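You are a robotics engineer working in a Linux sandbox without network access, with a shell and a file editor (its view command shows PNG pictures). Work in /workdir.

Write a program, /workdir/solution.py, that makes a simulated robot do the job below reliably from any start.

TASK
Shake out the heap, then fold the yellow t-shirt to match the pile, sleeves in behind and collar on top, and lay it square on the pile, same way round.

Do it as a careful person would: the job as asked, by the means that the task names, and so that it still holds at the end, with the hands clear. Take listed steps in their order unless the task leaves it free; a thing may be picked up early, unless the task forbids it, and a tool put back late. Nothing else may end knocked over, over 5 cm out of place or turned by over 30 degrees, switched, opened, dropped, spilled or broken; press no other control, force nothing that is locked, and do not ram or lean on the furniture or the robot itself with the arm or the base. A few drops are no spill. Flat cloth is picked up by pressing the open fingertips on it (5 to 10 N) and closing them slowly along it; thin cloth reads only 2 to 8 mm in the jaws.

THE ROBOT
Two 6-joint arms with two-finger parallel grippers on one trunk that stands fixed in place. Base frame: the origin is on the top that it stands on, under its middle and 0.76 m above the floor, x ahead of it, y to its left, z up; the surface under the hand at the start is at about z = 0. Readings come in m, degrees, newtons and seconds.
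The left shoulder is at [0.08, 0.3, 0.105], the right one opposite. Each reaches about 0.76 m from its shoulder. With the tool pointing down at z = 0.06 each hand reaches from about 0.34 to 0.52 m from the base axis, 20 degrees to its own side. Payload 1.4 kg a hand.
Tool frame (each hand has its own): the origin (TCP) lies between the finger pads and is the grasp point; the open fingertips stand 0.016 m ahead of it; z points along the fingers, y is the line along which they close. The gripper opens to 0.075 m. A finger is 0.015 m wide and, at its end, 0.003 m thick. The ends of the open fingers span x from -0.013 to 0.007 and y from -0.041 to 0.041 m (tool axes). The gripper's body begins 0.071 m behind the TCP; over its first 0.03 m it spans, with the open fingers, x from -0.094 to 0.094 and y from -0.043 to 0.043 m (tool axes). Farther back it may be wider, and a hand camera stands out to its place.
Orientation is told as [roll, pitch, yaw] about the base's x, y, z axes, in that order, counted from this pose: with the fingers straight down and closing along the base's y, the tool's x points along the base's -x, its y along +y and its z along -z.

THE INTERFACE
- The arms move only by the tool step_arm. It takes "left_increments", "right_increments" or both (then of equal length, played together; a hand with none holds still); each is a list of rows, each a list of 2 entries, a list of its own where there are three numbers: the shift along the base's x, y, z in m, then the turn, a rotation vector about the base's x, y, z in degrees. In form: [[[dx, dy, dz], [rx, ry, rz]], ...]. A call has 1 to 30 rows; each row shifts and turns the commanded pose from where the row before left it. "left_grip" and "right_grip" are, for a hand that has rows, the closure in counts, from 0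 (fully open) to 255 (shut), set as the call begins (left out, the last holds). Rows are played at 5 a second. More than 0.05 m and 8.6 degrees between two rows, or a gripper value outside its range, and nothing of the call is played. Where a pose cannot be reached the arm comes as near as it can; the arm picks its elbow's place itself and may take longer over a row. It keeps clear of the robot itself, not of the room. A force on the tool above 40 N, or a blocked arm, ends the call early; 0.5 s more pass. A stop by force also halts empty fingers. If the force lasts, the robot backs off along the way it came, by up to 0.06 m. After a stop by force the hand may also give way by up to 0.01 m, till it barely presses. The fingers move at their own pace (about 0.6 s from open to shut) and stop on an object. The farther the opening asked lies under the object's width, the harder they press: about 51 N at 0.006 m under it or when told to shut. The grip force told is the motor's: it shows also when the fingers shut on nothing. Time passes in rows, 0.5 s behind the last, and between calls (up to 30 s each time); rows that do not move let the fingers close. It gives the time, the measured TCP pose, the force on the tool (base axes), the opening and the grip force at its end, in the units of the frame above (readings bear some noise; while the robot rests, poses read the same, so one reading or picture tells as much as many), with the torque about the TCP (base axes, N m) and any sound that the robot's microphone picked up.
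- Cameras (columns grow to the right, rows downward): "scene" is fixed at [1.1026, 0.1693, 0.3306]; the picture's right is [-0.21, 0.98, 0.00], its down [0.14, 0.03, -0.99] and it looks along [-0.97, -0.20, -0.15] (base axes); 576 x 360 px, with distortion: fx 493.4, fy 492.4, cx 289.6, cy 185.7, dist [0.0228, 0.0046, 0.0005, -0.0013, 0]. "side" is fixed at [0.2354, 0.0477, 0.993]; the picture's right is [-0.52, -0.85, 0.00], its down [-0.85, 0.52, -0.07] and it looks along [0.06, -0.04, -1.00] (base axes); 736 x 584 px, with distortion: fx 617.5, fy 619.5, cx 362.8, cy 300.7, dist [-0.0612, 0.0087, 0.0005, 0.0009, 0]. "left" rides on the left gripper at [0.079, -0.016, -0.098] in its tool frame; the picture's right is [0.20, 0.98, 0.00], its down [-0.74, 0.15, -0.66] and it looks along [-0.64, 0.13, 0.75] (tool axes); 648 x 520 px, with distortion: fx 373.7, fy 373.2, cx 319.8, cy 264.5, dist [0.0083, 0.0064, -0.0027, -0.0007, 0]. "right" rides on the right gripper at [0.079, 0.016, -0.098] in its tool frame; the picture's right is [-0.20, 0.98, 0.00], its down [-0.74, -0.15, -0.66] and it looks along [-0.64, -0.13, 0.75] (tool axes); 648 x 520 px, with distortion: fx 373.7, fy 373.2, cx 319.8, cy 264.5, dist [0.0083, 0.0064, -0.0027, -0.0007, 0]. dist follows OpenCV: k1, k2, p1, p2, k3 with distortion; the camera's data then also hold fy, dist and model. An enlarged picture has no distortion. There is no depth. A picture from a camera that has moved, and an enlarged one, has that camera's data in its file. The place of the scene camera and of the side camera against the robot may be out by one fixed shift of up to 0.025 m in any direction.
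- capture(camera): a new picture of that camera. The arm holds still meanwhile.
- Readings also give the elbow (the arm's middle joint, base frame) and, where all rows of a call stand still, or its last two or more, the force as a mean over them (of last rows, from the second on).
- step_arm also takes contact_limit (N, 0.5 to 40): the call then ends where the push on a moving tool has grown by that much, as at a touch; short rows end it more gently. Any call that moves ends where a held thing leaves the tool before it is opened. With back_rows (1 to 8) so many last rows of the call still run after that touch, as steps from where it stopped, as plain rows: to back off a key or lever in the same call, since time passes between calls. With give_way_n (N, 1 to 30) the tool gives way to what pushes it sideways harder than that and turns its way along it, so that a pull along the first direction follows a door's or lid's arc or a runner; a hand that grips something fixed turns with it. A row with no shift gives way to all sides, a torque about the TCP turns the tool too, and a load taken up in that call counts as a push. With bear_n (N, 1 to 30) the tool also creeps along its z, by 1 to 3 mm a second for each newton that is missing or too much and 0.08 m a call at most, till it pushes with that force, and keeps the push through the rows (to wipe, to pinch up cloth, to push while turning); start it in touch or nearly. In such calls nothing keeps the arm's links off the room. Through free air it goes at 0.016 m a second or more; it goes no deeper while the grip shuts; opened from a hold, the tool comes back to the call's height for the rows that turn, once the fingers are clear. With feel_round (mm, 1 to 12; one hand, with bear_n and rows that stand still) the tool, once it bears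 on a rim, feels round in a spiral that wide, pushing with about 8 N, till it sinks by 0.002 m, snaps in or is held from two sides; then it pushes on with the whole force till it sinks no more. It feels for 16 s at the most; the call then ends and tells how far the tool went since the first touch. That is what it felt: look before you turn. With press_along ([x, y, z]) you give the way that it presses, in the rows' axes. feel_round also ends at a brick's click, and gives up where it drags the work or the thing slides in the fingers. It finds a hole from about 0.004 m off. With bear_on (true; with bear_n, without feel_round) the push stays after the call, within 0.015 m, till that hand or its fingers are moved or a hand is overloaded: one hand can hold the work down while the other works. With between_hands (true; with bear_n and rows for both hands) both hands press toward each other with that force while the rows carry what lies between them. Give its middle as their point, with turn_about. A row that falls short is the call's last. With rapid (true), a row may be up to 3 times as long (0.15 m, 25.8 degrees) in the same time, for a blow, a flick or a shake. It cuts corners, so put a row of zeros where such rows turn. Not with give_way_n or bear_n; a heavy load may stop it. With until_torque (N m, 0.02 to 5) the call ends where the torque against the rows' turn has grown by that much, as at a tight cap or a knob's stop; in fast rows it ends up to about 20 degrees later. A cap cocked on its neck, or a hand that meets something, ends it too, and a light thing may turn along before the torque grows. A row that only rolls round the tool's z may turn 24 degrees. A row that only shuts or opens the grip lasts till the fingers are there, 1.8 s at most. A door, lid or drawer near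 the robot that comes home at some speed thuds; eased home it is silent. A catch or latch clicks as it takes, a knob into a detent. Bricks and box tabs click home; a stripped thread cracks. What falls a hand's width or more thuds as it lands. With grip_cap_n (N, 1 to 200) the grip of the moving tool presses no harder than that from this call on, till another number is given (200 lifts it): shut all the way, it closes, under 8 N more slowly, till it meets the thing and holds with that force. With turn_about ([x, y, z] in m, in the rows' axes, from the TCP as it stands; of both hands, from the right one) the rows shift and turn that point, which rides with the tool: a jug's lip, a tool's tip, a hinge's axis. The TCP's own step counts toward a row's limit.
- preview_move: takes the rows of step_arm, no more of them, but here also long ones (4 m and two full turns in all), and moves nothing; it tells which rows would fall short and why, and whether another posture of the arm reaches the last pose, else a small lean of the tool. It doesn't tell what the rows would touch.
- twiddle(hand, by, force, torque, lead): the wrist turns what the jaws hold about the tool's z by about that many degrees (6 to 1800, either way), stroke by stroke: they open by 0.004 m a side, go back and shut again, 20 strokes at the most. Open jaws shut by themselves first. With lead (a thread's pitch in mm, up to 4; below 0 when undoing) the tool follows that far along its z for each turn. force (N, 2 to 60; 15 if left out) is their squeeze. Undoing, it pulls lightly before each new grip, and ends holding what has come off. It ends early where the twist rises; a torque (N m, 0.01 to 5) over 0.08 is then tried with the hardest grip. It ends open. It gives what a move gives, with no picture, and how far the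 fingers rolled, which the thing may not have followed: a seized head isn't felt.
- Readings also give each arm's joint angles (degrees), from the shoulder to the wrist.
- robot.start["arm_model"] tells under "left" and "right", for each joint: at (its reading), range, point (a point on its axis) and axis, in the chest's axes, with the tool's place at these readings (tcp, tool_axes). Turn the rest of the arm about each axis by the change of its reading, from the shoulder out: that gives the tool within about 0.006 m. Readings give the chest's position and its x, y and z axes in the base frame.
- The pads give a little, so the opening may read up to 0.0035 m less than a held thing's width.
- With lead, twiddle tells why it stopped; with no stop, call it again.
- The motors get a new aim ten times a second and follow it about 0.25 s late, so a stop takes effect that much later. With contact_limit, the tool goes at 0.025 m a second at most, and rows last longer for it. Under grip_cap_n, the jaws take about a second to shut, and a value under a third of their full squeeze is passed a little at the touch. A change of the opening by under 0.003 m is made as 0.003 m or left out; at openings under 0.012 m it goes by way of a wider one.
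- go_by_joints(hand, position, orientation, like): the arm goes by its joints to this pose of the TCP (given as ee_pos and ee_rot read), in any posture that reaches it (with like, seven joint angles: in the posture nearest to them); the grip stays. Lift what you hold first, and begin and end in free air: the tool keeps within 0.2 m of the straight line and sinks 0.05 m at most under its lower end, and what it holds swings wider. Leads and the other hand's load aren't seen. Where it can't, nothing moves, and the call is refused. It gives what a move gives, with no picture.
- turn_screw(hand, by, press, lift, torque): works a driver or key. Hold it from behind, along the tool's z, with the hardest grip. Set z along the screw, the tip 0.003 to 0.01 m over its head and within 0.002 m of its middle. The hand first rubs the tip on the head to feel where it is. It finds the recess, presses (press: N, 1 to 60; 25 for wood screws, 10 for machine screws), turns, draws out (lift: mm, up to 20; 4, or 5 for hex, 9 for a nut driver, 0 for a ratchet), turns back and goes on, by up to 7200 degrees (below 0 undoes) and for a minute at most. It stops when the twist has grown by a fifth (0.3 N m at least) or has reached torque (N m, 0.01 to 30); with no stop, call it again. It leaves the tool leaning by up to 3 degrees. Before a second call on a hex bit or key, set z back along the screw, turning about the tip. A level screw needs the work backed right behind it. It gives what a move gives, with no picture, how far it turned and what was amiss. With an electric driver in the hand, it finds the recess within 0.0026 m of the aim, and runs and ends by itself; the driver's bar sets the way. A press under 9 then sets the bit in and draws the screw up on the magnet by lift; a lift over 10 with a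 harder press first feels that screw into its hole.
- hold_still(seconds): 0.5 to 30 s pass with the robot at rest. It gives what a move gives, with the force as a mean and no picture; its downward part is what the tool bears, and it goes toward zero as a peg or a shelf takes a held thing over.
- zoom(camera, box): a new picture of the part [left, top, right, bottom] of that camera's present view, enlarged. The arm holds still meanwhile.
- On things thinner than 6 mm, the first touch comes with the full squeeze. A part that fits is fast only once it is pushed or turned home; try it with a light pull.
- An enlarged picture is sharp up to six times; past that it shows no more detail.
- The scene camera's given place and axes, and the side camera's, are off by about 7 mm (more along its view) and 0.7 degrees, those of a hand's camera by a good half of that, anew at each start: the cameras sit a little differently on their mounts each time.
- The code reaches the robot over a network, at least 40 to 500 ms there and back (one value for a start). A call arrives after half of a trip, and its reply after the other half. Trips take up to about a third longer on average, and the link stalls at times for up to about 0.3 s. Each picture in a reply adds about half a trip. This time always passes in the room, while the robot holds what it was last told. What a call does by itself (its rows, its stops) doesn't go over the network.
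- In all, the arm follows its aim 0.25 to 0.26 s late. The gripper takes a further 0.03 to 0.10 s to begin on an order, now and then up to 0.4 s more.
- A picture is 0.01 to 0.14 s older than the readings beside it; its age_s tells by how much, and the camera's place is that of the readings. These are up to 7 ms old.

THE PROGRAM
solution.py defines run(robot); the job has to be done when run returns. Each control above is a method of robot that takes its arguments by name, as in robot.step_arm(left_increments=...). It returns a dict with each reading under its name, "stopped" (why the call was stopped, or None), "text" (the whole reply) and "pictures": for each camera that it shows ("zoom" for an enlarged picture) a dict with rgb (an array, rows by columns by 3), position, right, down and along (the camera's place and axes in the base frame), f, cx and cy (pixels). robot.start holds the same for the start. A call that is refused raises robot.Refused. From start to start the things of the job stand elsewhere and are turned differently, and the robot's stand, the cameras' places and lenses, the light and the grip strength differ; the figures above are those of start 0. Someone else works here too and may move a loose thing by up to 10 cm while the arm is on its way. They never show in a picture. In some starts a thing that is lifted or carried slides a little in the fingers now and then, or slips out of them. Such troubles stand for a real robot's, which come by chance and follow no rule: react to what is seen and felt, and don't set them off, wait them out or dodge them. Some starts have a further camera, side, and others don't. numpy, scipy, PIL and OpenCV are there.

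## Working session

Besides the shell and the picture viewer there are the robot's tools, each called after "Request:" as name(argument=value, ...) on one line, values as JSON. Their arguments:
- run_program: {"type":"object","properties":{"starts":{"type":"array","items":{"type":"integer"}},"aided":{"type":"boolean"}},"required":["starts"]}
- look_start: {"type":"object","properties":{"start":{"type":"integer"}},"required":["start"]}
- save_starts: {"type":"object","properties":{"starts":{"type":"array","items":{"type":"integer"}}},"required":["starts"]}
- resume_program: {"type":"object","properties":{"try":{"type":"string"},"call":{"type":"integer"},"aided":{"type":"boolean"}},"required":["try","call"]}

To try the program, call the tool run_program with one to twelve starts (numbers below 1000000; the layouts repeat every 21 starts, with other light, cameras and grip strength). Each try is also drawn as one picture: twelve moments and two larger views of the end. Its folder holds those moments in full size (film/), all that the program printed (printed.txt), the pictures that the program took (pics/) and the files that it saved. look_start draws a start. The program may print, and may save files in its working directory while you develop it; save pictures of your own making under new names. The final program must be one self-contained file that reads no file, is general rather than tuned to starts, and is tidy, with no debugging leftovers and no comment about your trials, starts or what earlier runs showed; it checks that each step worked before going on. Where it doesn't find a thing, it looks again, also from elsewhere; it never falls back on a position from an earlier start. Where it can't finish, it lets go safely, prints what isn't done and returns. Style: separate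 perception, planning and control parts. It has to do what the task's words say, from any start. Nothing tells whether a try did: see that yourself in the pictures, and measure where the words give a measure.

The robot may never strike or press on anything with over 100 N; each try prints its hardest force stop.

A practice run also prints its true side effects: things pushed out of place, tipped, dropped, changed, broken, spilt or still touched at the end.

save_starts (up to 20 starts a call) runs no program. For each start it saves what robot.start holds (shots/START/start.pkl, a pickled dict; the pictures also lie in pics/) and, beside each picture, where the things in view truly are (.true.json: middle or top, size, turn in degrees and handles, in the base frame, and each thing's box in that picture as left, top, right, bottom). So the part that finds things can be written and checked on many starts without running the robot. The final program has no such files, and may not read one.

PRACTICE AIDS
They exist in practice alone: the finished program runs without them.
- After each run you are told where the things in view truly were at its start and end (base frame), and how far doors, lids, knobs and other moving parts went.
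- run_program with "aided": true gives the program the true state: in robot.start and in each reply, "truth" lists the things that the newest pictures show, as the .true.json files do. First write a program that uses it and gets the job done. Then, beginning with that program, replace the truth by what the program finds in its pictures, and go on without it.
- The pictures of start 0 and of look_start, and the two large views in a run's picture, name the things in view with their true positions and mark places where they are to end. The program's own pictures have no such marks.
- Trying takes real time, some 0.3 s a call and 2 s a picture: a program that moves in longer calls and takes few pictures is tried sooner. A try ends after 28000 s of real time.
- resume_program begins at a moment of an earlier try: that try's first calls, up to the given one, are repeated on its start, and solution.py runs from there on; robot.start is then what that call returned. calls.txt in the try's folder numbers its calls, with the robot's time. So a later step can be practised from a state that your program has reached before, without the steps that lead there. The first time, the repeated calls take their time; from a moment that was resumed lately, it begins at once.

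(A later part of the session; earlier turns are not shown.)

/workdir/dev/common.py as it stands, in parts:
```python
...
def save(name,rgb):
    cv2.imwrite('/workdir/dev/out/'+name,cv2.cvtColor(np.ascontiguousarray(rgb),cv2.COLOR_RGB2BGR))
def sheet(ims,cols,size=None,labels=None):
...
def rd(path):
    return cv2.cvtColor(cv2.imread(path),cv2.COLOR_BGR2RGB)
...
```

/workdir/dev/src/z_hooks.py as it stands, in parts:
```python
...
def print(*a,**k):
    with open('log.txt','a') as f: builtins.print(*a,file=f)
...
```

View /workdir/dev/out/m1.png

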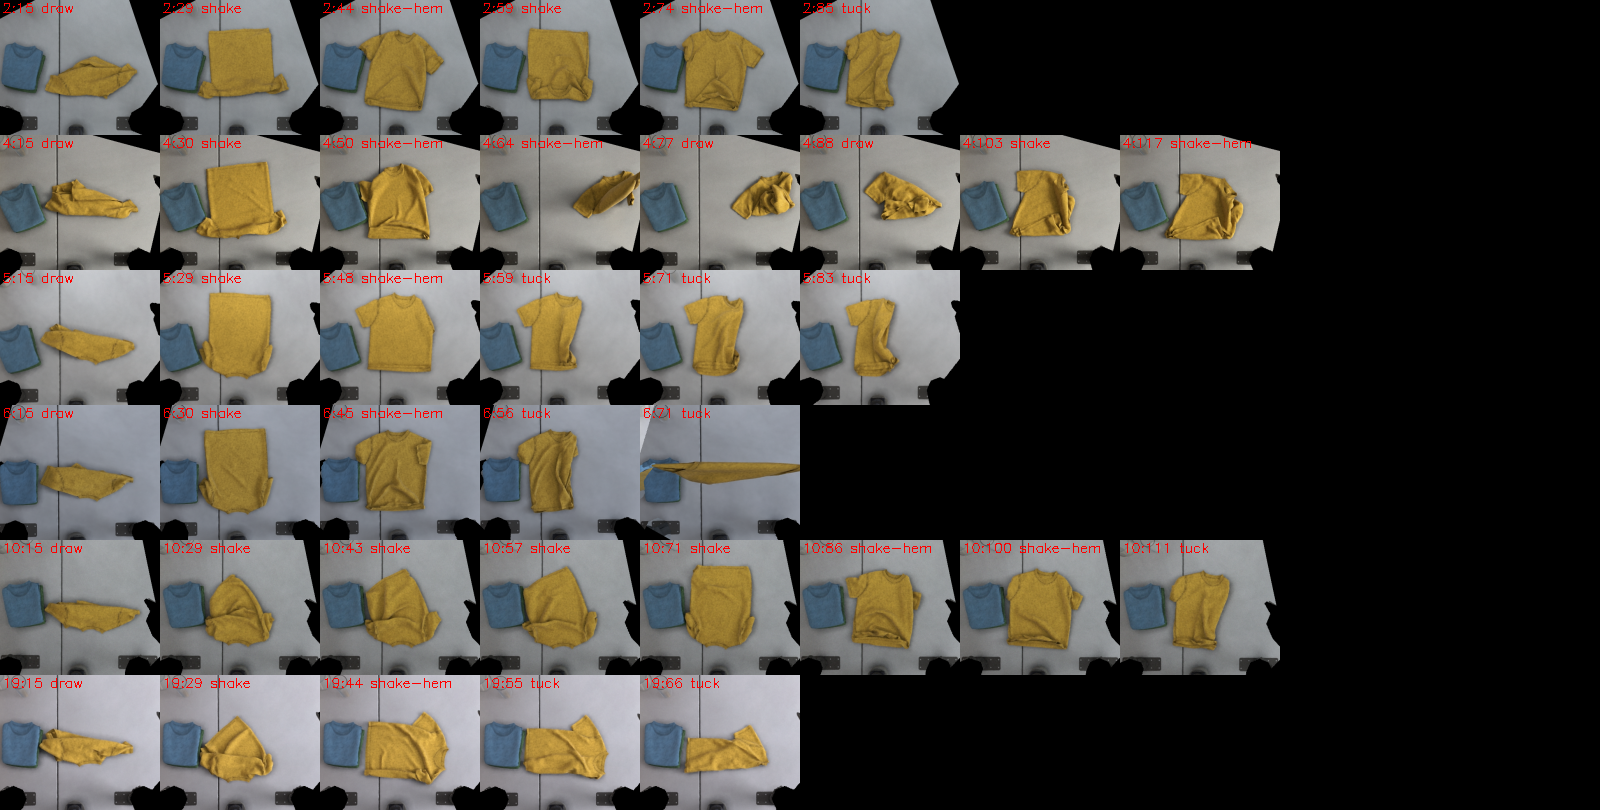

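View /workdir/dev/out/m2.png

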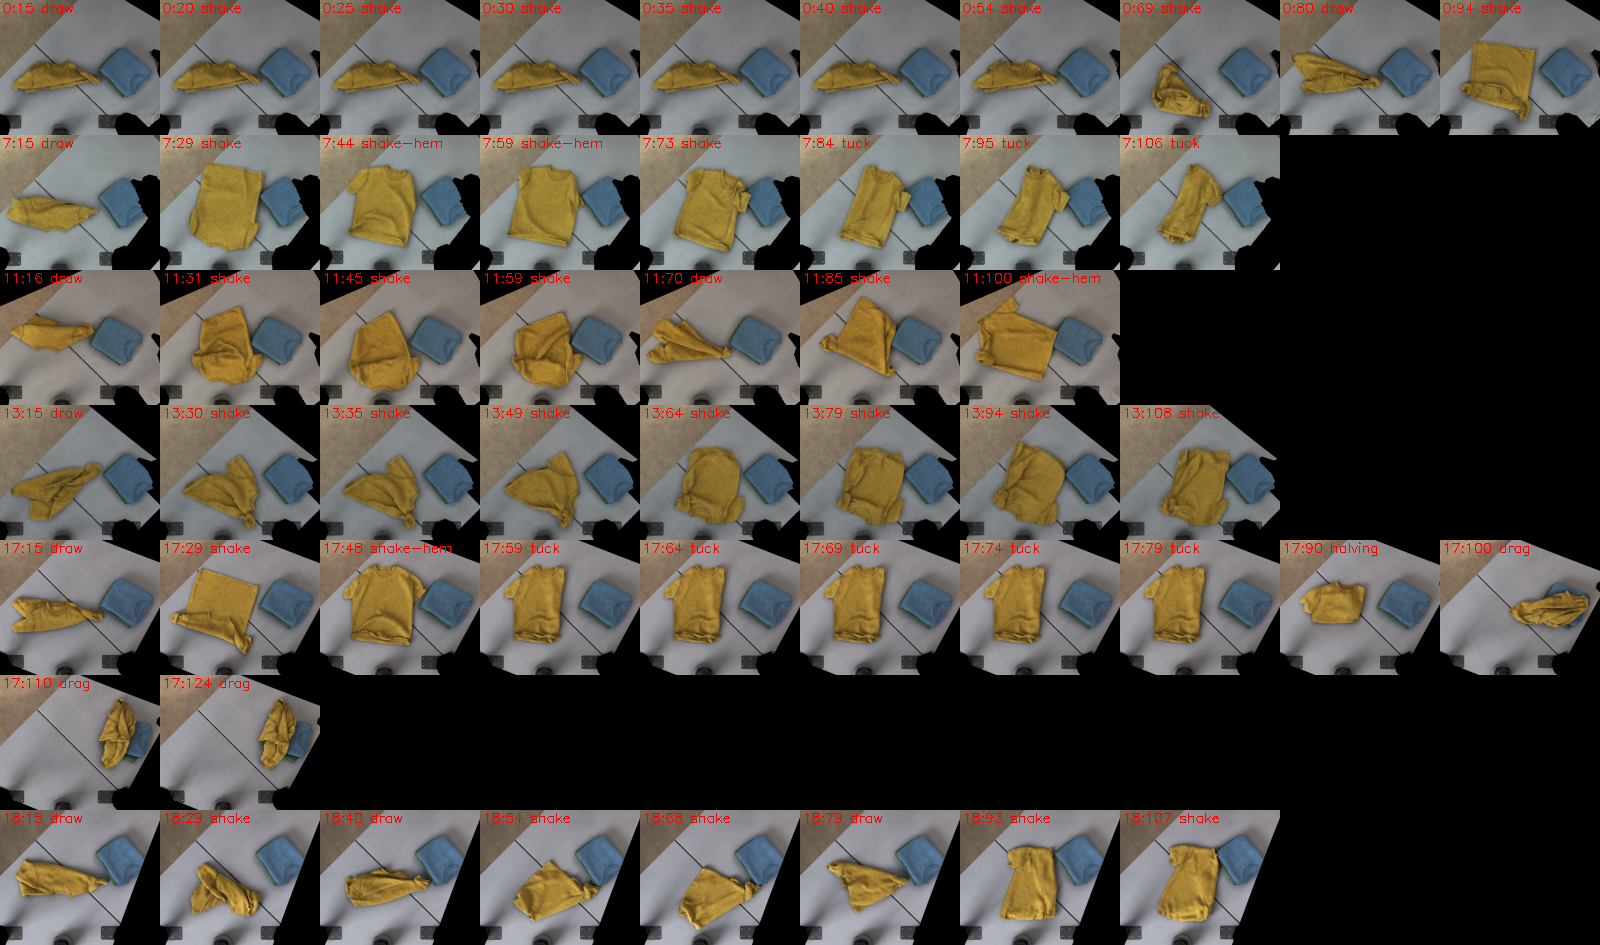

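```bash
cd /workdir/dev; cat > crop.py <<'E'
"""crop.py RUN W box S:N,N ... : enlarged maps"""
import sys,glob
from common import *
run=sys.argv[1]; W=int(sys.argv[2]); x0,x1,y0,y1=eval(sys.argv[3]) if sys.argv[3] else (0.06,0.66,-0.34,0.26); ims=[]
for a in sys.argv[4:]:
    s,ns=a.split(':'); r=run
    if '/' in s: r,s=s.split('/')
    fs=sorted(glob.glob(f'../runs/{r}_start{s}/map_*.png'))
    for n in ns.split(','):
        f=fs[int(n)] if n[0]=='-' else f'../runs/{r}_start{s}/map_{int(n):03d}.png'
        im=rd(f)[int((x0+0.1)/0.002):int((x1+0.1)/0.002),int((y0+0.7)/0.002):int((y1+0.7)/0.002)][::-1,::-1]
        im=cv2.resize(im,(W,int(W*im.shape[0]/im.shape[1])),interpolation=cv2.INTER_CUBIC)
        m=im.astype(np.float32); im=np.clip(m*215/np.percentile(m,99),0,255).astype(np.uint8).copy()
        cv2.putText(im,f'{s}:{f[-7:-4]}',(2,14),0,0.5,(255,0,0),1); ims.append(im)
out=sheet(ims,1600//W); save('m.png',out); print(out.shape)
E
python3 crop.py 021 400 "" 2:44,74,85 6:45,56 5:48,59,71 10:86,100,111 17:48; for s in 2 5 6; do echo == $s; grep -E "MOVE|none|find_laid|Not done|STOPPED|offset_seen|variant" ../runs/021_start$s/log.txt | cut -c1-260; done
```

```text
(1194, 1600, 3)
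== 2
variant {'MAX_T': 230, 'HEM_TURN': 0} /workdir/runs/021_start2
    MOVE draw   cpu 0.3 {'r': [[0.27,-0.02,0.0,149.32,3.14,-0.01],[0.32,-0.28,0.02,95.97,0.63,-4.81]]}
    offset_seen [[-0.022,0.004],0.0031]
    MOVE shake   cpu 1.4 {'l': [[0.24,0.12,0.0,11.01,0.0,0.0],[0.21,0.16,0.01,6.22,-11.47,-1.46]],'r': [[0.32,-0.26,0.0,11.01,0.0,0.0],[0.25,-0.22,0.01,5.63,-8.54,1.85]]}
    offset_seen [[-0.002,-0.012],0.001]
    offset_seen [[-0.002,0.002],0.0008]
    MOVE shake-hem   cpu 4.0 {'l': [[0.52,0.12,0.0,3.8,18.38,-0.02],[0.18,0.14,0.01,-5.25,-13.14,-3.2]],'r': [[0.53,-0.13,0.0,3.39,17.42,0.01],[0.15,-0.12,0.01,-6.37,-14.9,0.93]]}
    offset_seen [[0.004,-0.004],0.0008]
    offset_seen [[0.002,0.004],0.0009]
    MOVE shake   cpu 2.8 {'l': [[0.49,0.09,0.0,-11.32,13.43,-0.03],[0.2,0.1,0.01,-2.6,-12.52,-3.04]],'r': [[0.45,-0.15,0.0,-11.45,9.87,0.03],[0.19,-0.13,0.01,-3.45,-13.8,1.54]]}
    offset_seen [[0.0,-0.004],0.0013]
    offset_seen [[0.0,0.004],0.0009]
    MOVE shake-hem   cpu 4.9 {'l': [[0.53,0.12,0.0,-4.18,19.21,-0.02],[0.17,0.12,0.01,-2.04,-14.81,-3.13]],'r': [[0.52,-0.13,0.0,-3.88,16.19,0.02],[0.16,-0.12,0.01,-3.8,-15.03,1.89]]}
    offset_seen [[0.004,-0.006],0.0009]
    offset_seen [[0.0,0.002],0.0015]
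    find_laid [([0.54,0.002],176.8),0.4008,[],{1: 0.1559,-1: 0.0861},{1: -0.0498,-1: -0.0537},1.0]
    MOVE tuck   cpu 1.6 {'r': [[0.49,-0.08,0.0,-2.96,32.24,0.08],[0.49,-0.1,0.01,-10.46,4.88,30.34]],'l': [[0.16,-0.06,0.0,-3.69,11.72,0.07],[0.16,-0.08,0.01,-3.32,15.33,-4.95]]}
    offset_seen [[0.01,0.002],0.003]
    offset_seen [[-0.006,-0.018],0.0009]
Not done: the t-shirt does not lie neatly on the pile
== 5
variant {'MAX_T': 230, 'HEM_TURN': 80, 'TUCK_LIFT': 0.14, 'TUCK_ONWARD': 0.012} /workdir/runs/021_start5
    MOVE draw   cpu 0.4 {'r': [[0.26,-0.05,0.0,141.05,8.51,-0.03],[0.32,-0.26,0.02,87.31,0.17,-1.14]]}
    offset_seen [[0.002,0.014],0.0023]
    MOVE shake   cpu 3.2 {'l': [[0.29,0.07,0.0,-8.41,0.0,0.0],[0.19,0.12,0.01,0.01,-10.2,-2.92]],'r': [[0.26,-0.18,0.0,-8.41,0.0,-0.0],[0.19,-0.12,0.01,-0.01,-10.19,2.89]]}
    offset_seen [[0.018,-0.01],0.0021]
    offset_seen [[0.014,0.002],0.0012]
    MOVE shake-hem   cpu 2.5 {'l': [[0.55,0.13,0.0,-80.39,24.93,-0.01],[0.18,0.14,0.01,-88.07,8.07,3.85]],'r': [[0.54,-0.15,0.0,76.31,25.13,-0.0],[0.18,-0.14,0.01,87.99,12.39,2.95]]}
    offset_seen [[0.006,-0.01],0.0015]
    offset_seen [[0.008,0.012],0.0018]
    find_laid [([0.569,-0.033],176.2),0.394,[],{1: 0.0796,-1: 0.1536},{1: -0.0092,-1: -0.0723},0.999]
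    MOVE tuck   cpu 2.1 {'r': [[0.51,-0.1,0.0,-3.06,30.38,-0.01],[0.51,-0.11,0.01,-14.61,19.58,29.52]],'l': [[0.2,-0.09,0.0,-1.51,0.69,-0.14],[0.2,-0.1,0.01,-4.44,8.81,-9.07]]}
    offset_seen [[0.014,-0.006],0.0015]
    offset_seen [[0.0,-0.008],0.0014]
    find_laid [([0.573,-0.036],172.4),0.3892,[1],{1: 0.0239,-1: 0.1412},{1: 0.0299,-1: -0.0308},0.9879]
    MOVE tuck   cpu 2.1 {'r': [[0.51,-0.09,0.0,-7.07,28.58,0.03],[0.51,-0.11,0.01,-14.26,19.48,26.05]],'l': [[0.2,-0.07,0.0,-6.72,4.74,-0.06],[0.2,-0.08,0.01,-5.87,7.72,-8.24]]}
    offset_seen [[0.0,0.004],0.0056]
    offset_seen [[-0.004,-0.01],0.0022]
    find_laid [([0.585,0.014],-179.1),0.4276,[1,-1],{1: 0.0524,-1: 0.0695},{1: -0.0074,-1: 0.0076},0.9627]
    MOVE tuck   cpu 2.3 {'r': [[0.52,-0.07,0.0,1.56,32.63,0.01],[0.53,-0.08,0.01,-2.81,16.55,34.61]],'l': [[0.19,-0.07,0.0,2.82,-3.72,-0.02],[0.19,-0.08,0.01,-1.08,21.0,-7.35]]}
    offset_seen [[0.008,0.004],0.0033]
    offset_seen [[-0.004,-0.004],0.0009]
Not done: the t-shirt does not lie neatly on the pile
== 6
variant {'MAX_T': 230, 'HEM_TURN': 0, 'HALF_LIFT': 0.18, 'HALF_BACK': 0.18, 'HALF_TRAVEL': 0.12, 'TUCK_LIFT': 0.14, 'TUCK_ONWARD': 0.012} /workdir/runs/021_start6
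    MOVE draw   cpu 0.5 {'r': [[0.27,0.0,0.0,160.76,7.48,0.01],[0.32,-0.26,0.02,87.05,0.06,-0.22]]}
    offset_seen [[-0.002,0.004],0.0022]
    MOVE shake   cpu 2.4 {'l': [[0.26,0.07,0.0,-0.6,0.0,-0.0],[0.19,0.12,0.01,0.56,-12.25,-3.25]],'r': [[0.26,-0.17,0.0,-0.6,0.0,0.0],[0.19,-0.12,0.01,-0.57,-12.23,3.2]]}
    offset_seen [[0.02,-0.008],0.0015]
    offset_seen [[0.002,0.002],0.0019]
    MOVE shake-hem   cpu 3.5 {'l': [[0.55,0.14,0.0,2.1,22.82,-0.0],[0.17,0.13,0.01,0.35,-13.66,-1.74]],'r': [[0.56,-0.11,0.0,3.12,26.02,0.01],[0.17,-0.13,0.01,-0.41,-13.46,1.92]]}
    offset_seen [[0.022,-0.014],0.0017]
    offset_seen [[0.012,-0.012],0.0023]
    find_laid [([0.562,0.001],178.0),0.4064,[],{1: 0.0861,-1: 0.1236},{1: -0.0587,-1: -0.0577},0.9981]
    MOVE tuck   cpu 2.4 {'r': [[0.51,-0.08,0.0,-1.3,40.78,0.05],[0.51,-0.09,0.01,-9.43,23.23,33.13]],'l': [[0.18,-0.07,0.0,-2.15,11.82,-0.02],[0.18,-0.08,0.01,-2.64,5.22,-2.76]]}
    offset_seen [[0.018,-0.01],0.0046]
    offset_seen [[-0.01,-0.01],0.0026]
    find_laid [([0.575,0.056],-176.0),0.424,[1,-1],{1: 0.0622,-1: 0.0695},{1: -0.0136,-1: 0.0097},0.9757]
    MOVE tuck   cpu 1.8 {'l': [[0.54,-0.03,0.0,1.75,40.54,0.0],[0.54,-0.04,0.01,-9.74,34.27,-8.16]],'r': [[0.19,-0.05,0.0,3.22,5.3,-0.01],[0.19,-0.06,0.01,3.77,0.41,20.41]]}
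    offset_seen [[-0.008,-0.008],0.0055]
    offset_seen [[-0.008,0.006],0.0014]
Not done: the t-shirt does not lie neatly on the pile
```

View /workdir/dev/out/m.png

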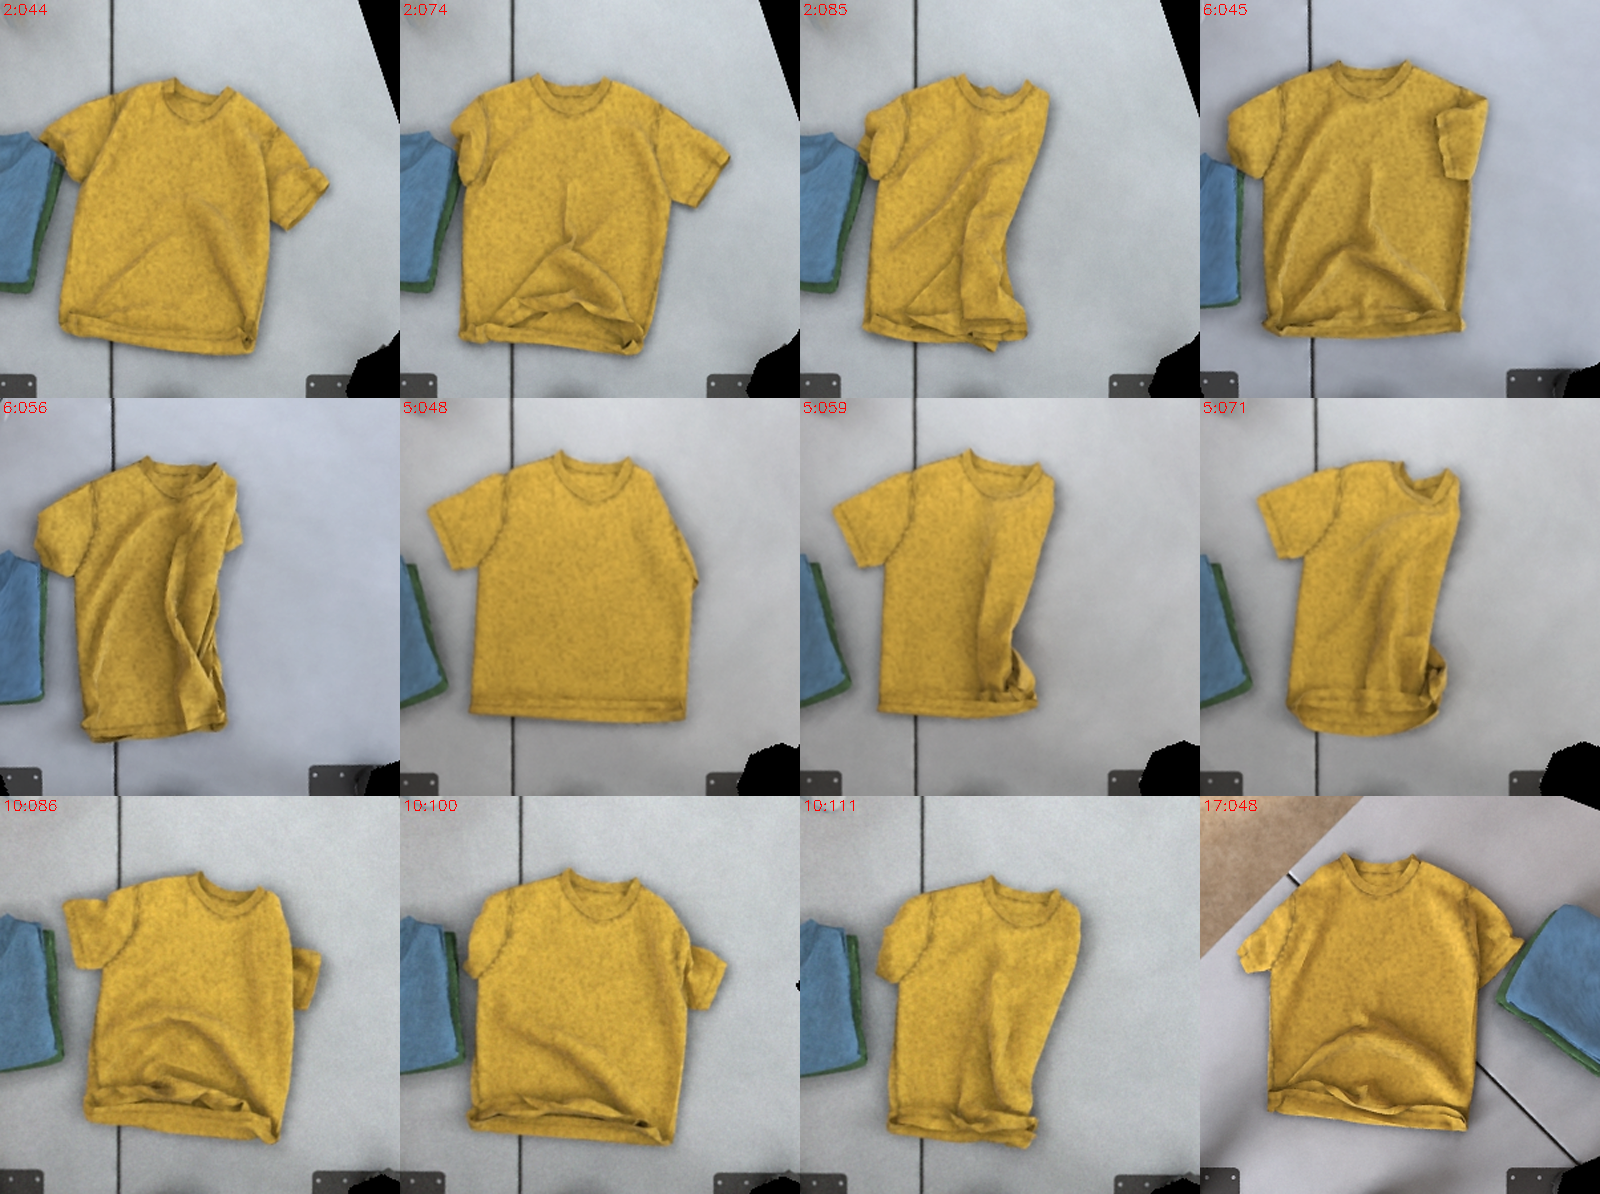

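```bash
cd /workdir/runs; ls -d 0* | sed 's/_start/ /' | awk '{a[$1]=a[$1]" "$2} END{for(k in a) print k":"a[k]}' | sort; ls ../dev/exps; for r in 012 013 014 015 016; do for d in ${r}_*; do echo -n "$d $(ls $d/map_* 2>/dev/null | wc -l); "; done; echo; done
```

```text
003: 6
004: 0 17 18 2 4 5
005: 0 17 19 2 20 4 5 6
006: 10 15 19 2 4 5 6 9
007: 0 1 11 13 14 17 2 4 8 9
008: 0 10 15 17 19 2 20 23 25 4 5 6
009: 0 10 15 17 19 2 20 23 25 4 5 6
010: 0 10 15 17 19 2 23 25 4 5 6 9
011: 2
012: 2
013: 2 4 5 6
014: 2
015: 2 4
016: 2
017: 2
018: 6
020: 2
021: 0 10 11 13 17 18 19 2 4 5 6 7
e1.py
e2.py
e3.py
e4.py
e5.py
e6.py
012_start2 4; 
013_start2 0; 013_start4 0; 013_start5 0; 013_start6 0; 
014_start2 5; 
015_start2 0; 015_start4 0; 
016_start2 4; 
```

```bash
cd /workdir/dev; for r in 011 012 014 016 017 020; do echo $r $(ls ../runs/${r}_start2/ | grep map_); done; python3 - <<'E'
import glob,os
from common import *
ims=[]
for r in ['011','012','014','016','017','020']:
    for f in sorted(glob.glob(f'../runs/{r}_start2/map_*.png')):
        x0,x1,y0,y1=(0.06,0.66,-0.3,0.42)
        im=rd(f)[int((x0+0.1)/0.002):int((x1+0.1)/0.002),int((y0+0.7)/0.002):int((y1+0.7)/0.002)][::-1,::-1]
        im=cv2.resize(im,(320,int(320*im.shape[0]/im.shape[1])),interpolation=cv2.INTER_AREA); cv2.putText(im,r+':'+f[-7:-4],(2,14),0,0.5,(255,0,0),1); ims.append(im)
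out=sheet(ims,5); save('m.png',out); print(out.shape)
E
head -50 exps/e2.py
```

```text
011
012 map_001.png map_019.png map_022.png map_042.png
014 map_001.png map_019.png map_022.png map_038.png map_053.png
016 map_001.png map_017.png map_033.png map_049.png
017 map_001.png map_015.png
020 map_001.png map_015.png
(1064, 1600, 3)
def _survey(robot):
    rng=np.random.default_rng(int(robot.start['left_ee_pos'][0]*1e4)+int(robot.start['right_ee_pos'][2]*1e4))
    arms=Arms(robot); arms.step({h:[STILL]*3 for h in HANDS},0.02); out=[]; t0=_time.time()
    def rand(hand,x,y,tilt):
        while 1:
            tip=vec(rng.uniform(*x),SIDE[hand]*rng.uniform(*y),rng.uniform(0,0.2))
            rot=attitude(rng.uniform(-35,35),rng.uniform(*tilt),rng.uniform(-35,35))
            if strain(hand,tip,rot)==0 and joints_for(hand,tip,rot)[1]>8: return Pose(tip,rot)
    def gap(P): return clearance(*[balls(h,*P[h]) for h in HANDS])
    def rows(hand,poses):
        here=arms.pose(hand); r=[]
        for p in poses:
            r.append([(p.tip-p.rot@TIP-here.tip+here.rot@TIP).tolist(),Rotation.from_matrix(p.rot@here.rot.T).as_rotvec(degrees=True).tolist()]); here=p
        return r
    while len(out)<300 and _time.time()-t0<200:
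        n,f=HANDS if rng.random()<0.5 else HANDS[::-1]
        P={n:rand(n,(0.14,0.36),(-0.16,0.06),(-15,25)),f:rand(f,(0.42,0.6),(-0.1,0.15),(10,50))}
        if not -0.01<gap(P)<0.07: continue
        Q=dict(P); Q[n]=Pose(P[n].tip+vec(0,SIDE[n]*0.11,0),P[n].rot)
        if gap(Q)<0.075 or strain(n,*Q[n])>0: continue
        k={}
        for h in HANDS:
            q0,q1=joints_for(h,*arms.pose(h))[0],joints_for(h,*Q[h])[0]
            k[h+'_increments']=rows(h,[links(h,q)[-1] for q in np.linspace(q0,q1,5)[1:]]+[P[h]])
        try: txt=robot.preview_move(**k)['text']
        except robot.Refused as e: txt='REFUSED '+str(e)
        out.append(([tuple(Q[h]) for h in HANDS],[tuple(P[h]) for h in HANDS],txt))
    _pickle.dump(out,open('survey.pkl','wb')); print(len(out),_time.time()-t0)
def run(robot):
    try: _survey(robot)
    except Exception: print(_tb.format_exc())
```

View /workdir/dev/out/m.png

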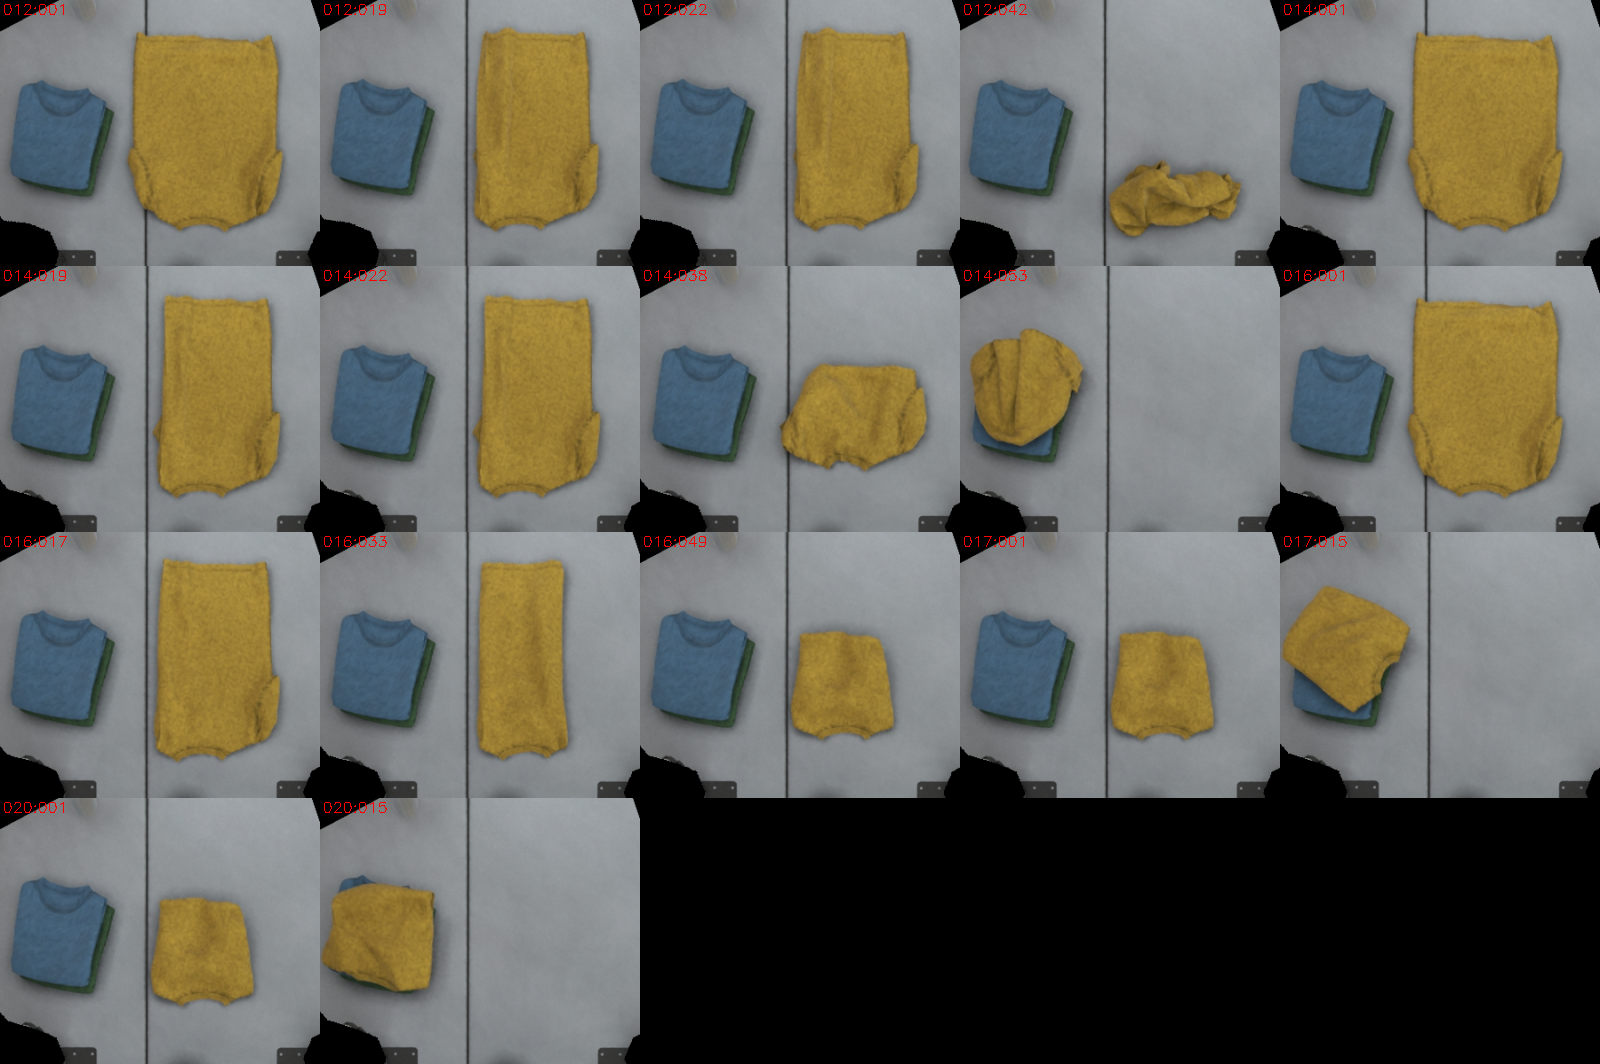

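```bash
cd /workdir/dev; sed -n 1,45p ../runs/016_start2/log.txt | cut -c1-250; echo; awk '/^\[48\]/,/^\[59\]/' ../runs/021_start5/log.txt | cut -c1-250; cat exps/e4.py | head -70; which gcc g++ cc clang
```

```text
variant {} /workdir/runs/016_start2
[1] pic side
    LOOK 1 views 1 area 0.1307 centre [0.367, -0.045] shift [-0.01, -0.003] TRUTH c [0.345, -0.043, 0.006] top 0.027 open 0.85 neck [0.152, -0.037, 0.002]
    find_collar [([0.142,-0.039],-1.1),3.2765,0.0081]
    find_flat [([0.136,-0.04],-0.8),0.9646,[0.0,0.1667],0.0]
    best_move 0.1963 0.2992 {'left': [[0.18, 0.05, 0.0, -0.22, 1.34, -0.02], [0.18, -0.07, 0.17, 0.73, 1.1, -19.51], [0.18, 0.06, 0.01, -0.08, 1.96, -24.3]], 'right': [[0.56, 0.03, 0.0, 0.84, 41.26, 0.02], [0.56, -0.09, 0.17, 5.37, 43.15, 3.51], [0.5
[2] hover   t=102.9 w=10 |l11 [0.183,0.049,0.055] [-3,-2,0] F[1,0,1] g0.034 |r11 [0.556,0.036,0.052] [3,-42,3] F[8,7,2] g0.034  
[3] pic left
    offset_seen [[-0.002,-0.01],0.0005]
[4] pic right
    offset_seen [[0.012,0.006],0.0023]
[5] pinch   t=104.3 w=17 |l1 [0.181,0.043,0.013] [1,-1,0] F[0,0,0] g0.034 |r1 [0.573,0.039,0.017] [1,-42,0] F[-7,-6,-1] g0.034  
[6] pinch   t=105.7 w=26 |l4 [0.181,0.042,0.007] [0,-1,0] F[0,-1,5] g0.034 |r4 [0.576,0.039,0.015] [2,-43,0] F[4,2,4] g0.034  
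[7] pinch   t=111.8 w=66 |l3 [0.181,0.037,0.005] [-1,-1,0] F[1,-1,10] g0.0051 |r3 [0.585,0.045,0.015] [4,-46,-3] F[1,0,8] g0.0027  
[8] carry   t=114.2 w=89 |l8 [0.182,-0.078,0.156] [-18,-2,1] F[2,-5,2] g0.0051 |r8 [0.554,-0.094,0.133] [-1,-38,8] F[-2,0,-2] g0.0027  
[9] carry   t=115.2 w=106 |l2 [0.178,-0.086,0.171] [-20,-1,1] F[0,1,-2] g0.0051 |r2 [0.567,-0.086,0.181] [4,-43,6] F[-4,-2,-4] g0.0027  
[10] pic scene
[11] pic side
[12] carry   t=118.1 w=136 |l8 [0.179,0.041,0.015] [-24,-2,0] F[0,-1,1] g0.0051 |r8 [0.57,0.044,0.028] [-5,-45,4] F[-9,-11,-2] g0.0027  
[13] pic scene
[14] pic side
[15] release t=120.6 w=152 |l6 [0.177,0.045,0.121] [-24,-2,0] F[0,0,-3] g0.0258 |r6 [0.572,0.044,0.133] [-1,-51,2] F[-6,-8,-3] g0.0258  
[16] park    t=123.5 w=155 |l11 [0.357,0.295,0.339] [-7,55,131] F[0,-4,-5] g0.0 |r11 [0.355,-0.295,0.342] [8,55,-130] F[2,1,0] g0.0  
[17] pic side
    LOOK 17 views 1 area 0.1076 centre [0.371, -0.065] shift [-0.006, -0.005] TRUTH c [0.347, -0.051, 0.006] top 0.025 open 0.7 neck [0.154, -0.029, 0.002]
edges [0.103, 0.0985, 0.0982, 0.0936] [0.1508, 0.1575, 0.1419, 0.1365]
    best_move 1.1336 1.258 {'left': [[0.18, -0.12, 0.0, 3.1, -7.88, -0.17], [0.18, 0.0, 0.17, 0.18, 2.96, -13.59], [0.18, -0.13, 0.01, 0.85, 8.44, -20.3]], 'right': [[0.56, -0.12, 0.0, 2.57, 40.46, 0.06], [0.56, 0.01, 0.17, -1.71, 35.11, 21.87], [0.5
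[18] hover   t=128.5 w=163 |l10 [0.18,-0.122,0.054] [-12,8,6] F[3,-4,2] g0.034 |r10 [0.554,-0.117,0.054] [6,-39,4] F[2,0,3] g0.034  
[19] pic left
    offset_seen [[-0.01,-0.012],0.0004]
[20] pic right
    offset_seen [[0.006,0.008],0.0015]
[21] pinch   t=130.1 w=169 |l2 [0.168,-0.136,0.013] [0,8,3] F[-4,8,-1] g0.034 |r2 [0.561,-0.108,0.015] [0,-40,2] F[-5,-2,0] g0.034  
[22] pinch   t=131.5 w=178 |l4 [0.169,-0.137,0.01] [-1,8,3] F[2,-5,6] g0.034 |r4 [0.567,-0.106,0.014] [1,-42,2] F[0,0,3] g0.034  
[23] pinch   t=137.5 w=223 |l3 [0.169,-0.14,0.009] [-2,9,3] F[0,-1,8] g0.0041 |r3 [0.576,-0.102,0.013] [2,-45,1] F[-2,-1,8] g0.0031  
[24] carry   t=139.8 w=238 |l8 [0.173,-0.007,0.149] [-12,-3,0] F[0,-2,-1] g0.0041 |r8 [0.548,0.008,0.14] [20,-34,1] F[-3,-2,-3] g0.0027  
[25] carry   t=140.8 w=244 |l2 [0.171,-0.009,0.173] [-13,-3,0] F[2,-4,1] g0.0041 |r2 [0.562,0.018,0.176] [24,-38,-3] F[-10,-5,-5] g0.0027  
[26] pic scene
[27] pic side
[28] carry   t=143.5 w=259 |l8 [0.172,-0.138,0.023] [-21,-9,1] F[-1,5,1] g0.0041 |r8 [0.563,-0.112,0.021] [36,-26,-2] F[0,1,1] g0.0027  
[29] pic scene
[30] pic side
[31] release t=146.0 w=272 |l6 [0.17,-0.14,0.127] [-26,-9,1] F[-1,2,-2] g0.0262 |r6 [0.561,-0.111,0.135] [37,-26,0] F[-10,-1,-3] g0.0258  
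[32] park    t=148.3 w=274 |l8 [0.355,0.296,0.344] [-8,56,130] F[0,-4,-4] g0.0 |r8 [0.358,-0.297,0.337] [8,56,-131] F[1,-2,1] g0.0  
[33] pic side

[48] pic side
    LOOK 48 views 1 area 0.1236 centre [0.366, -0.003] shift [0.012, 0.006] TRUTH c [0.364, -0.015, 0.005] top 0.027 open 0.83 neck [0.558, -0.033, 0.004] own [[0.209, 0.149, 0.009], [0.202, -0.162, 0.016], [0.401, -0.165, 0.001], [0.496, 0.207, 0.00
    find_collar [([0.569,-0.033],174.2),3.3495,0.0642]
    find_laid [([0.569,-0.033],176.2),0.394,[],{1: 0.0796,-1: 0.1536},{1: -0.0092,-1: -0.0723},0.999]
    suited (['left','right'],1.7772)
    suited (['right','left'],1.4718)
    MOVE tuck   cpu 2.1 {'r': [[0.51,-0.1,0.0,-3.06,30.38,-0.01],[0.51,-0.11,0.01,-14.61,19.58,29.52]],'l': [[0.2,-0.09,0.0,-1.51,0.69,-0.14],[0.2,-0.1,0.01,-4.44,8.81,-9.07]]}
[49] hover   t=115.4 w=1184 |l9 [0.196,-0.091,0.057] [-10,0,0] F[-2,5,0] g0.034 |r9 [0.51,-0.101,0.057] [5,-28,-2] F[2,1,1] g0.034  
[50] pic right
    offset_seen [[0.014,-0.006],0.0015]
[51] pic left
    offset_seen [[0.0,-0.008],0.0014]
[52] pinch   t=117.1 w=1191 |l2 [0.197,-0.095,0.013] [-1,-1,-1] F[0,2,4] g0.034 |r2 [0.525,-0.109,0.014] [0,-30,-3] F[5,2,2] g0.034  
[53] pinch   t=118.6 w=1204 |l4 [0.197,-0.096,0.012] [-1,-1,-2] F[1,-1,6] g0.034 |r4 [0.529,-0.107,0.01] [0,-31,-3] F[-2,-2,2] g0.034  
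[54] pinch   t=124.7 w=1265 |l3 [0.197,-0.1,0.011] [-2,-1,-1] F[1,-1,8] g0.0022 |r3 [0.536,-0.103,0.009] [2,-33,-4] F[-1,-1,9] g0.0031  
[55] carry   t=128.4 w=1308 |l14 [0.201,-0.098,0.013] [-7,-9,-4] F[0,3,5] g0.0022 |r14 [0.522,-0.106,0.006] [32,-19,-13] F[-4,1,6] g0.0029  
[56] pic scene
[57] release t=130.7 w=1338 |l6 [0.201,-0.102,0.106] [-15,-9,-7] F[-2,2,-2] g0.0262 |r6 [0.515,-0.126,0.093] [25,-17,-14] F[2,0,-1] g0.0258  
[58] park    t=132.9 w=1343 |l7 [0.349,0.298,0.341] [-8,56,131] F[2,3,3] g0.0 |r7 [0.357,-0.294,0.344] [8,56,-130] F[-1,2,-3] g0.0  
[59] pic side
Move = namedtuple("Move", "paths opening shake rides")
def best_move(options, opening, step, room, rides=True, **k):
    paths, cost, worst = min((suited(legs, step, room, **k) for legs in options), key=lambda r: r[1] + r[2])
    print('    best_move', _r(cost), _r(worst), {h: _r(p[[GRIP, p[:, 2].argmax(), -3]], 2) for h, p in paths.items()})
    return Move(paths, opening, None, rides)

def _pinch(self, grips):
    near = {hand: pose_of(raised(grip, 0.014)) for hand, grip in grips.items()}
    for _ in range(2):
        self.play({hand: [pose] for hand, pose in near.items()})
        if all(norm((self.pose(hand).tip - pose.tip)[:2]) < 0.005 for hand, pose in near.items()):
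            break
    press = dict(bear_n=PINCH_FORCE, press_along=[0, 0, -1])
    self.step({hand: [STILL] * 4 for hand in grips}, **press)
    self.step({hand: [STILL] * 3 for hand in grips}, 0.0, **press)
    return self.holding(grips)
_pinch.__code__=_pinch.__code__.replace(co_name='pinch'); Arms.pinch=_pinch

def carry(self, paths):
    paths = {hand: [leant(hand, *pose_of(w)) for w in path] for hand, path in paths.items()}
    for _ in range(3):
        self.play(paths)
        if self.arrived({hand: path[-1] for hand, path in paths.items()}, 0.02):
            return self.holding(paths)
        if not any(self.holding([hand]) for hand in paths):
            break
        gaps = sum(norm([pose.tip for pose in path] - self.pose(hand).tip) for hand, path in paths.items())
        paths = {hand: path[gaps.argmin():] for hand, path in paths.items()}
    return False
Arms.carry=carry

def hover(self, paths, opening):
    goals = {hand: [leant(hand, *pose_of(w)) for w in path[:GRIP]] for hand, path in paths.items()}
    self.travel(goals, opening)
    if not self.arrived({hand: poses[-1] for hand, poses in goals.items()}, 0.03):
        self.play({hand: poses[-1:] for hand, poses in goals.items()})
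    return self.arrived({hand: poses[-1] for hand, poses in goals.items()}, 0.03)
Arms.hover=hover
def release(self, paths):
    self.robot.capture('scene'); self.robot.capture('side')
    self.play({hand: [leant(hand, self.pose(hand).tip + w[:3] - path[-3, :3], attitude(*w[3:])) for w in path[-2:]] for hand, path in paths.items()}, 0.026, pause=3)
Arms.release=release
def handle(self, move):
    arms, hands = self.arms, list(move.paths)
    wished = {hand: path[GRIP] for hand, path in move.paths.items()}
    if not arms.hover(move.paths, move.opening):
        raise Unfinished('no hover')
    shifts = {}
    for hand, grip in wished.items():
        offset = self.eyes.offset(self.scene, hand, grip[:2])
        shifts[hand] = way(vec(0,0) if offset is None or norm(offset)>0.025 else offset, 0, 0)
    grips = {hand: grip + shifts[hand] for hand, grip in wished.items()}
    if not arms.pinch(grips):
        missed = {hand: grips[hand] for hand in hands if not arms.holding([hand])}
        arms.play({hand: [pose_of(raised(grip, 0.03))] for hand, grip in missed.items()}, move.opening, pause=2)
        arms.pinch(missed)
    done = arms.holding(hands)
    for hand in hands: shifts[hand][2] = np.clip(arms.pose(hand).tip[2] - grips[hand][2] - 0.006, -0.005, 0.01)
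    if done:
        top=GRIP+move.paths[hands[0]][GRIP:-2,2].argmax()+1
        arms.carry({hand: path[GRIP+1:top] + move.rides * shifts[hand] for hand, path in move.paths.items()})
        arms.robot.capture('scene'); arms.robot.capture('side')
        if top<len(move.paths[hands[0]])-2: done=arms.carry({hand: path[top:-2] + move.rides * shifts[hand] for hand, path in move.paths.items()})
    arms.release(move.paths)
    return done
def perform(self, move):
    done = self.handle(move)
    self.scene = self.eyes.look()
    return done
Job.handle=handle; Job.perform=performwhich: no gcc in (/usr/local/sbin:/usr/local/bin:/usr/sbin:/usr/bin:/sbin:/bin)
which: no g++ in (/usr/local/sbin:/usr/local/bin:/usr/sbin:/usr/bin:/sbin:/bin)
which: no cc in (/usr/local/sbin:/usr/local/bin:/usr/sbin:/usr/bin:/sbin:/bin)
which: no clang in (/usr/local/sbin:/usr/local/bin:/usr/sbin:/usr/bin:/sbin:/bin)
```

```bash
cd /workdir/dev; ls ../runs/021_start5/pics | head -80 | tr '\n' ' '; cat v2.py
```

```text
000_left.json 000_left.png 000_right.json 000_right.png 000_scene.json 000_scene.png 000_side.json 000_side.png 002_side.json 002_side.png 003_left.json 003_left.png 004_right.json 004_right.png 007_right.json 007_right.png 015_scene.json 015_scene.png 019_side.json 019_side.png 022_left.json 022_left.png 023_right.json 023_right.png 031_scene.json 031_scene.png 034_scene.json 034_scene.png 038_side.json 038_side.png 041_left.json 041_left.png 042_right.json 042_right.png 056_scene.json 056_scene.png 058_scene.json 058_scene.png 061_side.json 061_side.png 064_right.json 064_right.png 065_left.json 065_left.png 071_scene.json 071_scene.png 074_side.json 074_side.png 077_right.json 077_right.png 078_left.json 078_left.png 085_scene.json 085_scene.png 089_side.json 089_side.png 091_right.json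 091_right.png 092_left.json 092_left.png 099_scene.json 099_scene.png 102_side.json 102_side.png 103_scene.json 103_scene.png import sys,glob
from common import *
d='../runs/'+sys.argv[1]; W=int(sys.argv[2]); ims=[]
for n in sys.argv[3:]:
    f=glob.glob(f'{d}/pics/*{n}*.png')+glob.glob(f'{d}/{n}*.png'); im=rd(f[0])
    if f[0].split('/')[-1][:3] in('map','pre'): im=im[int(0.15/0.002):int(0.8/0.002),int(0.3/0.002):int(1.1/0.002)][::-1,::-1]
    im=cv2.resize(im,(W,int(W*im.shape[0]/im.shape[1])),interpolation=cv2.INTER_CUBIC); o=np.zeros((int(W*0.82),W,3),np.uint8); o[:len(im)]=im[:len(o)]; cv2.putText(o,n,(3,14),0,0.5,(255,0,0),1); ims.append(o)
out=sheet(ims,min(len(ims),1600//W)); save('m.png',out); print(out.shape)
```

```bash
cd /workdir/dev; python3 v2.py 021_start5 530 056_scene 058_scene 061_side 064_right 065_left 071_scene; awk '/^\[29\]/,/^\[48\]/' ../runs/021_start5/log.txt | grep -v "^  " | cut -c1-330
```

```text
(868, 1590, 3)
[29] pic side
[30] hover   t=76.8 w=827 |l14 [0.545,0.131,0.047] [2,-26,-79] F[2,0,0] g0.034 |r14 [0.534,-0.151,0.047] [-1,-26,76] F[-5,0,-2] g0.034  
[31] pic left
[32] pic right
[33] pinch   t=78.2 w=836 |l1 [0.553,0.119,0.017] [0,-25,-80] F[-12,2,-2] g0.034 |r1 [0.544,-0.135,0.022] [-1,-26,77] F[-8,-2,-1] g0.034  
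[34] pinch   t=79.7 w=853 |l4 [0.554,0.118,0.009] [0,-25,-80] F[4,-1,4] g0.034 |r4 [0.545,-0.134,0.013] [-1,-26,77] F[0,0,1] g0.034  
[35] pinch   t=85.8 w=926 |l3 [0.556,0.118,0.008] [2,-26,-81] F[3,-1,9] g0.0024 |r3 [0.547,-0.134,0.007] [-3,-26,78] F[1,-2,8] g0.0  
[36]         t=88.0 w=956 |r3 [0.541,-0.132,0.009] [0,-25,76] F[-10,-4,-2] g0.034  
[37] pinch   t=88.8 w=967 |r1 [0.538,-0.13,0.01] [0,-25,76] F[10,2,2] g0.034  
[38] pinch   t=90.3 w=986 |r4 [0.539,-0.13,0.008] [0,-25,76] F[7,1,5] g0.0338  
[39] pinch   t=92.4 w=1016 |r3 [0.54,-0.129,0.008] [0,-25,76] F[3,-1,7] g0.0027  
[40] carry   t=96.2 w=1071 |l15 [0.394,0.138,0.469] [83,-10,-90] F[1,-1,2] g0.0024 |r15 [0.391,-0.139,0.478] [-83,-10,90] F[-2,-1,-3] g0.0026  
[41] carry   t=97.2 w=1083 |l2 [0.395,0.14,0.5] [85,-10,-91] F[0,0,2] g0.0024 |r2 [0.396,-0.138,0.5] [-85,-10,91] F[1,3,4] g0.0026  
[42] shake   t=99.7 w=1108 |l8 [0.392,0.14,0.505] [86,-11,-92] F[0,2,-6] g0.0024 |r8 [0.4,-0.14,0.497] [-85,-10,91] F[1,3,4] g0.0026  
[43] pic scene
[44] carry   t=105.1 w=1155 |l22 [0.187,0.136,0.017] [5,-9,-88] F[2,-4,2] g0.0024 |r22 [0.182,-0.132,0.025] [1,-14,88] F[1,2,2] g0.0024  
[45] pic scene
[46] release t=107.4 w=1172 |l6 [0.206,0.117,0.124] [3,-9,-90] F[-2,4,-4] g0.0253 |r6 [0.196,-0.115,0.131] [10,-15,90] F[-4,-3,-3] g0.0253  
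[47] park    t=110.3 w=1176 |l11 [0.356,0.298,0.336] [-7,56,132] F[1,1,2] g0.0 |r11 [0.359,-0.298,0.338] [7,56,-132] F[1,-3,3] g0.0  
[48] pic side
```

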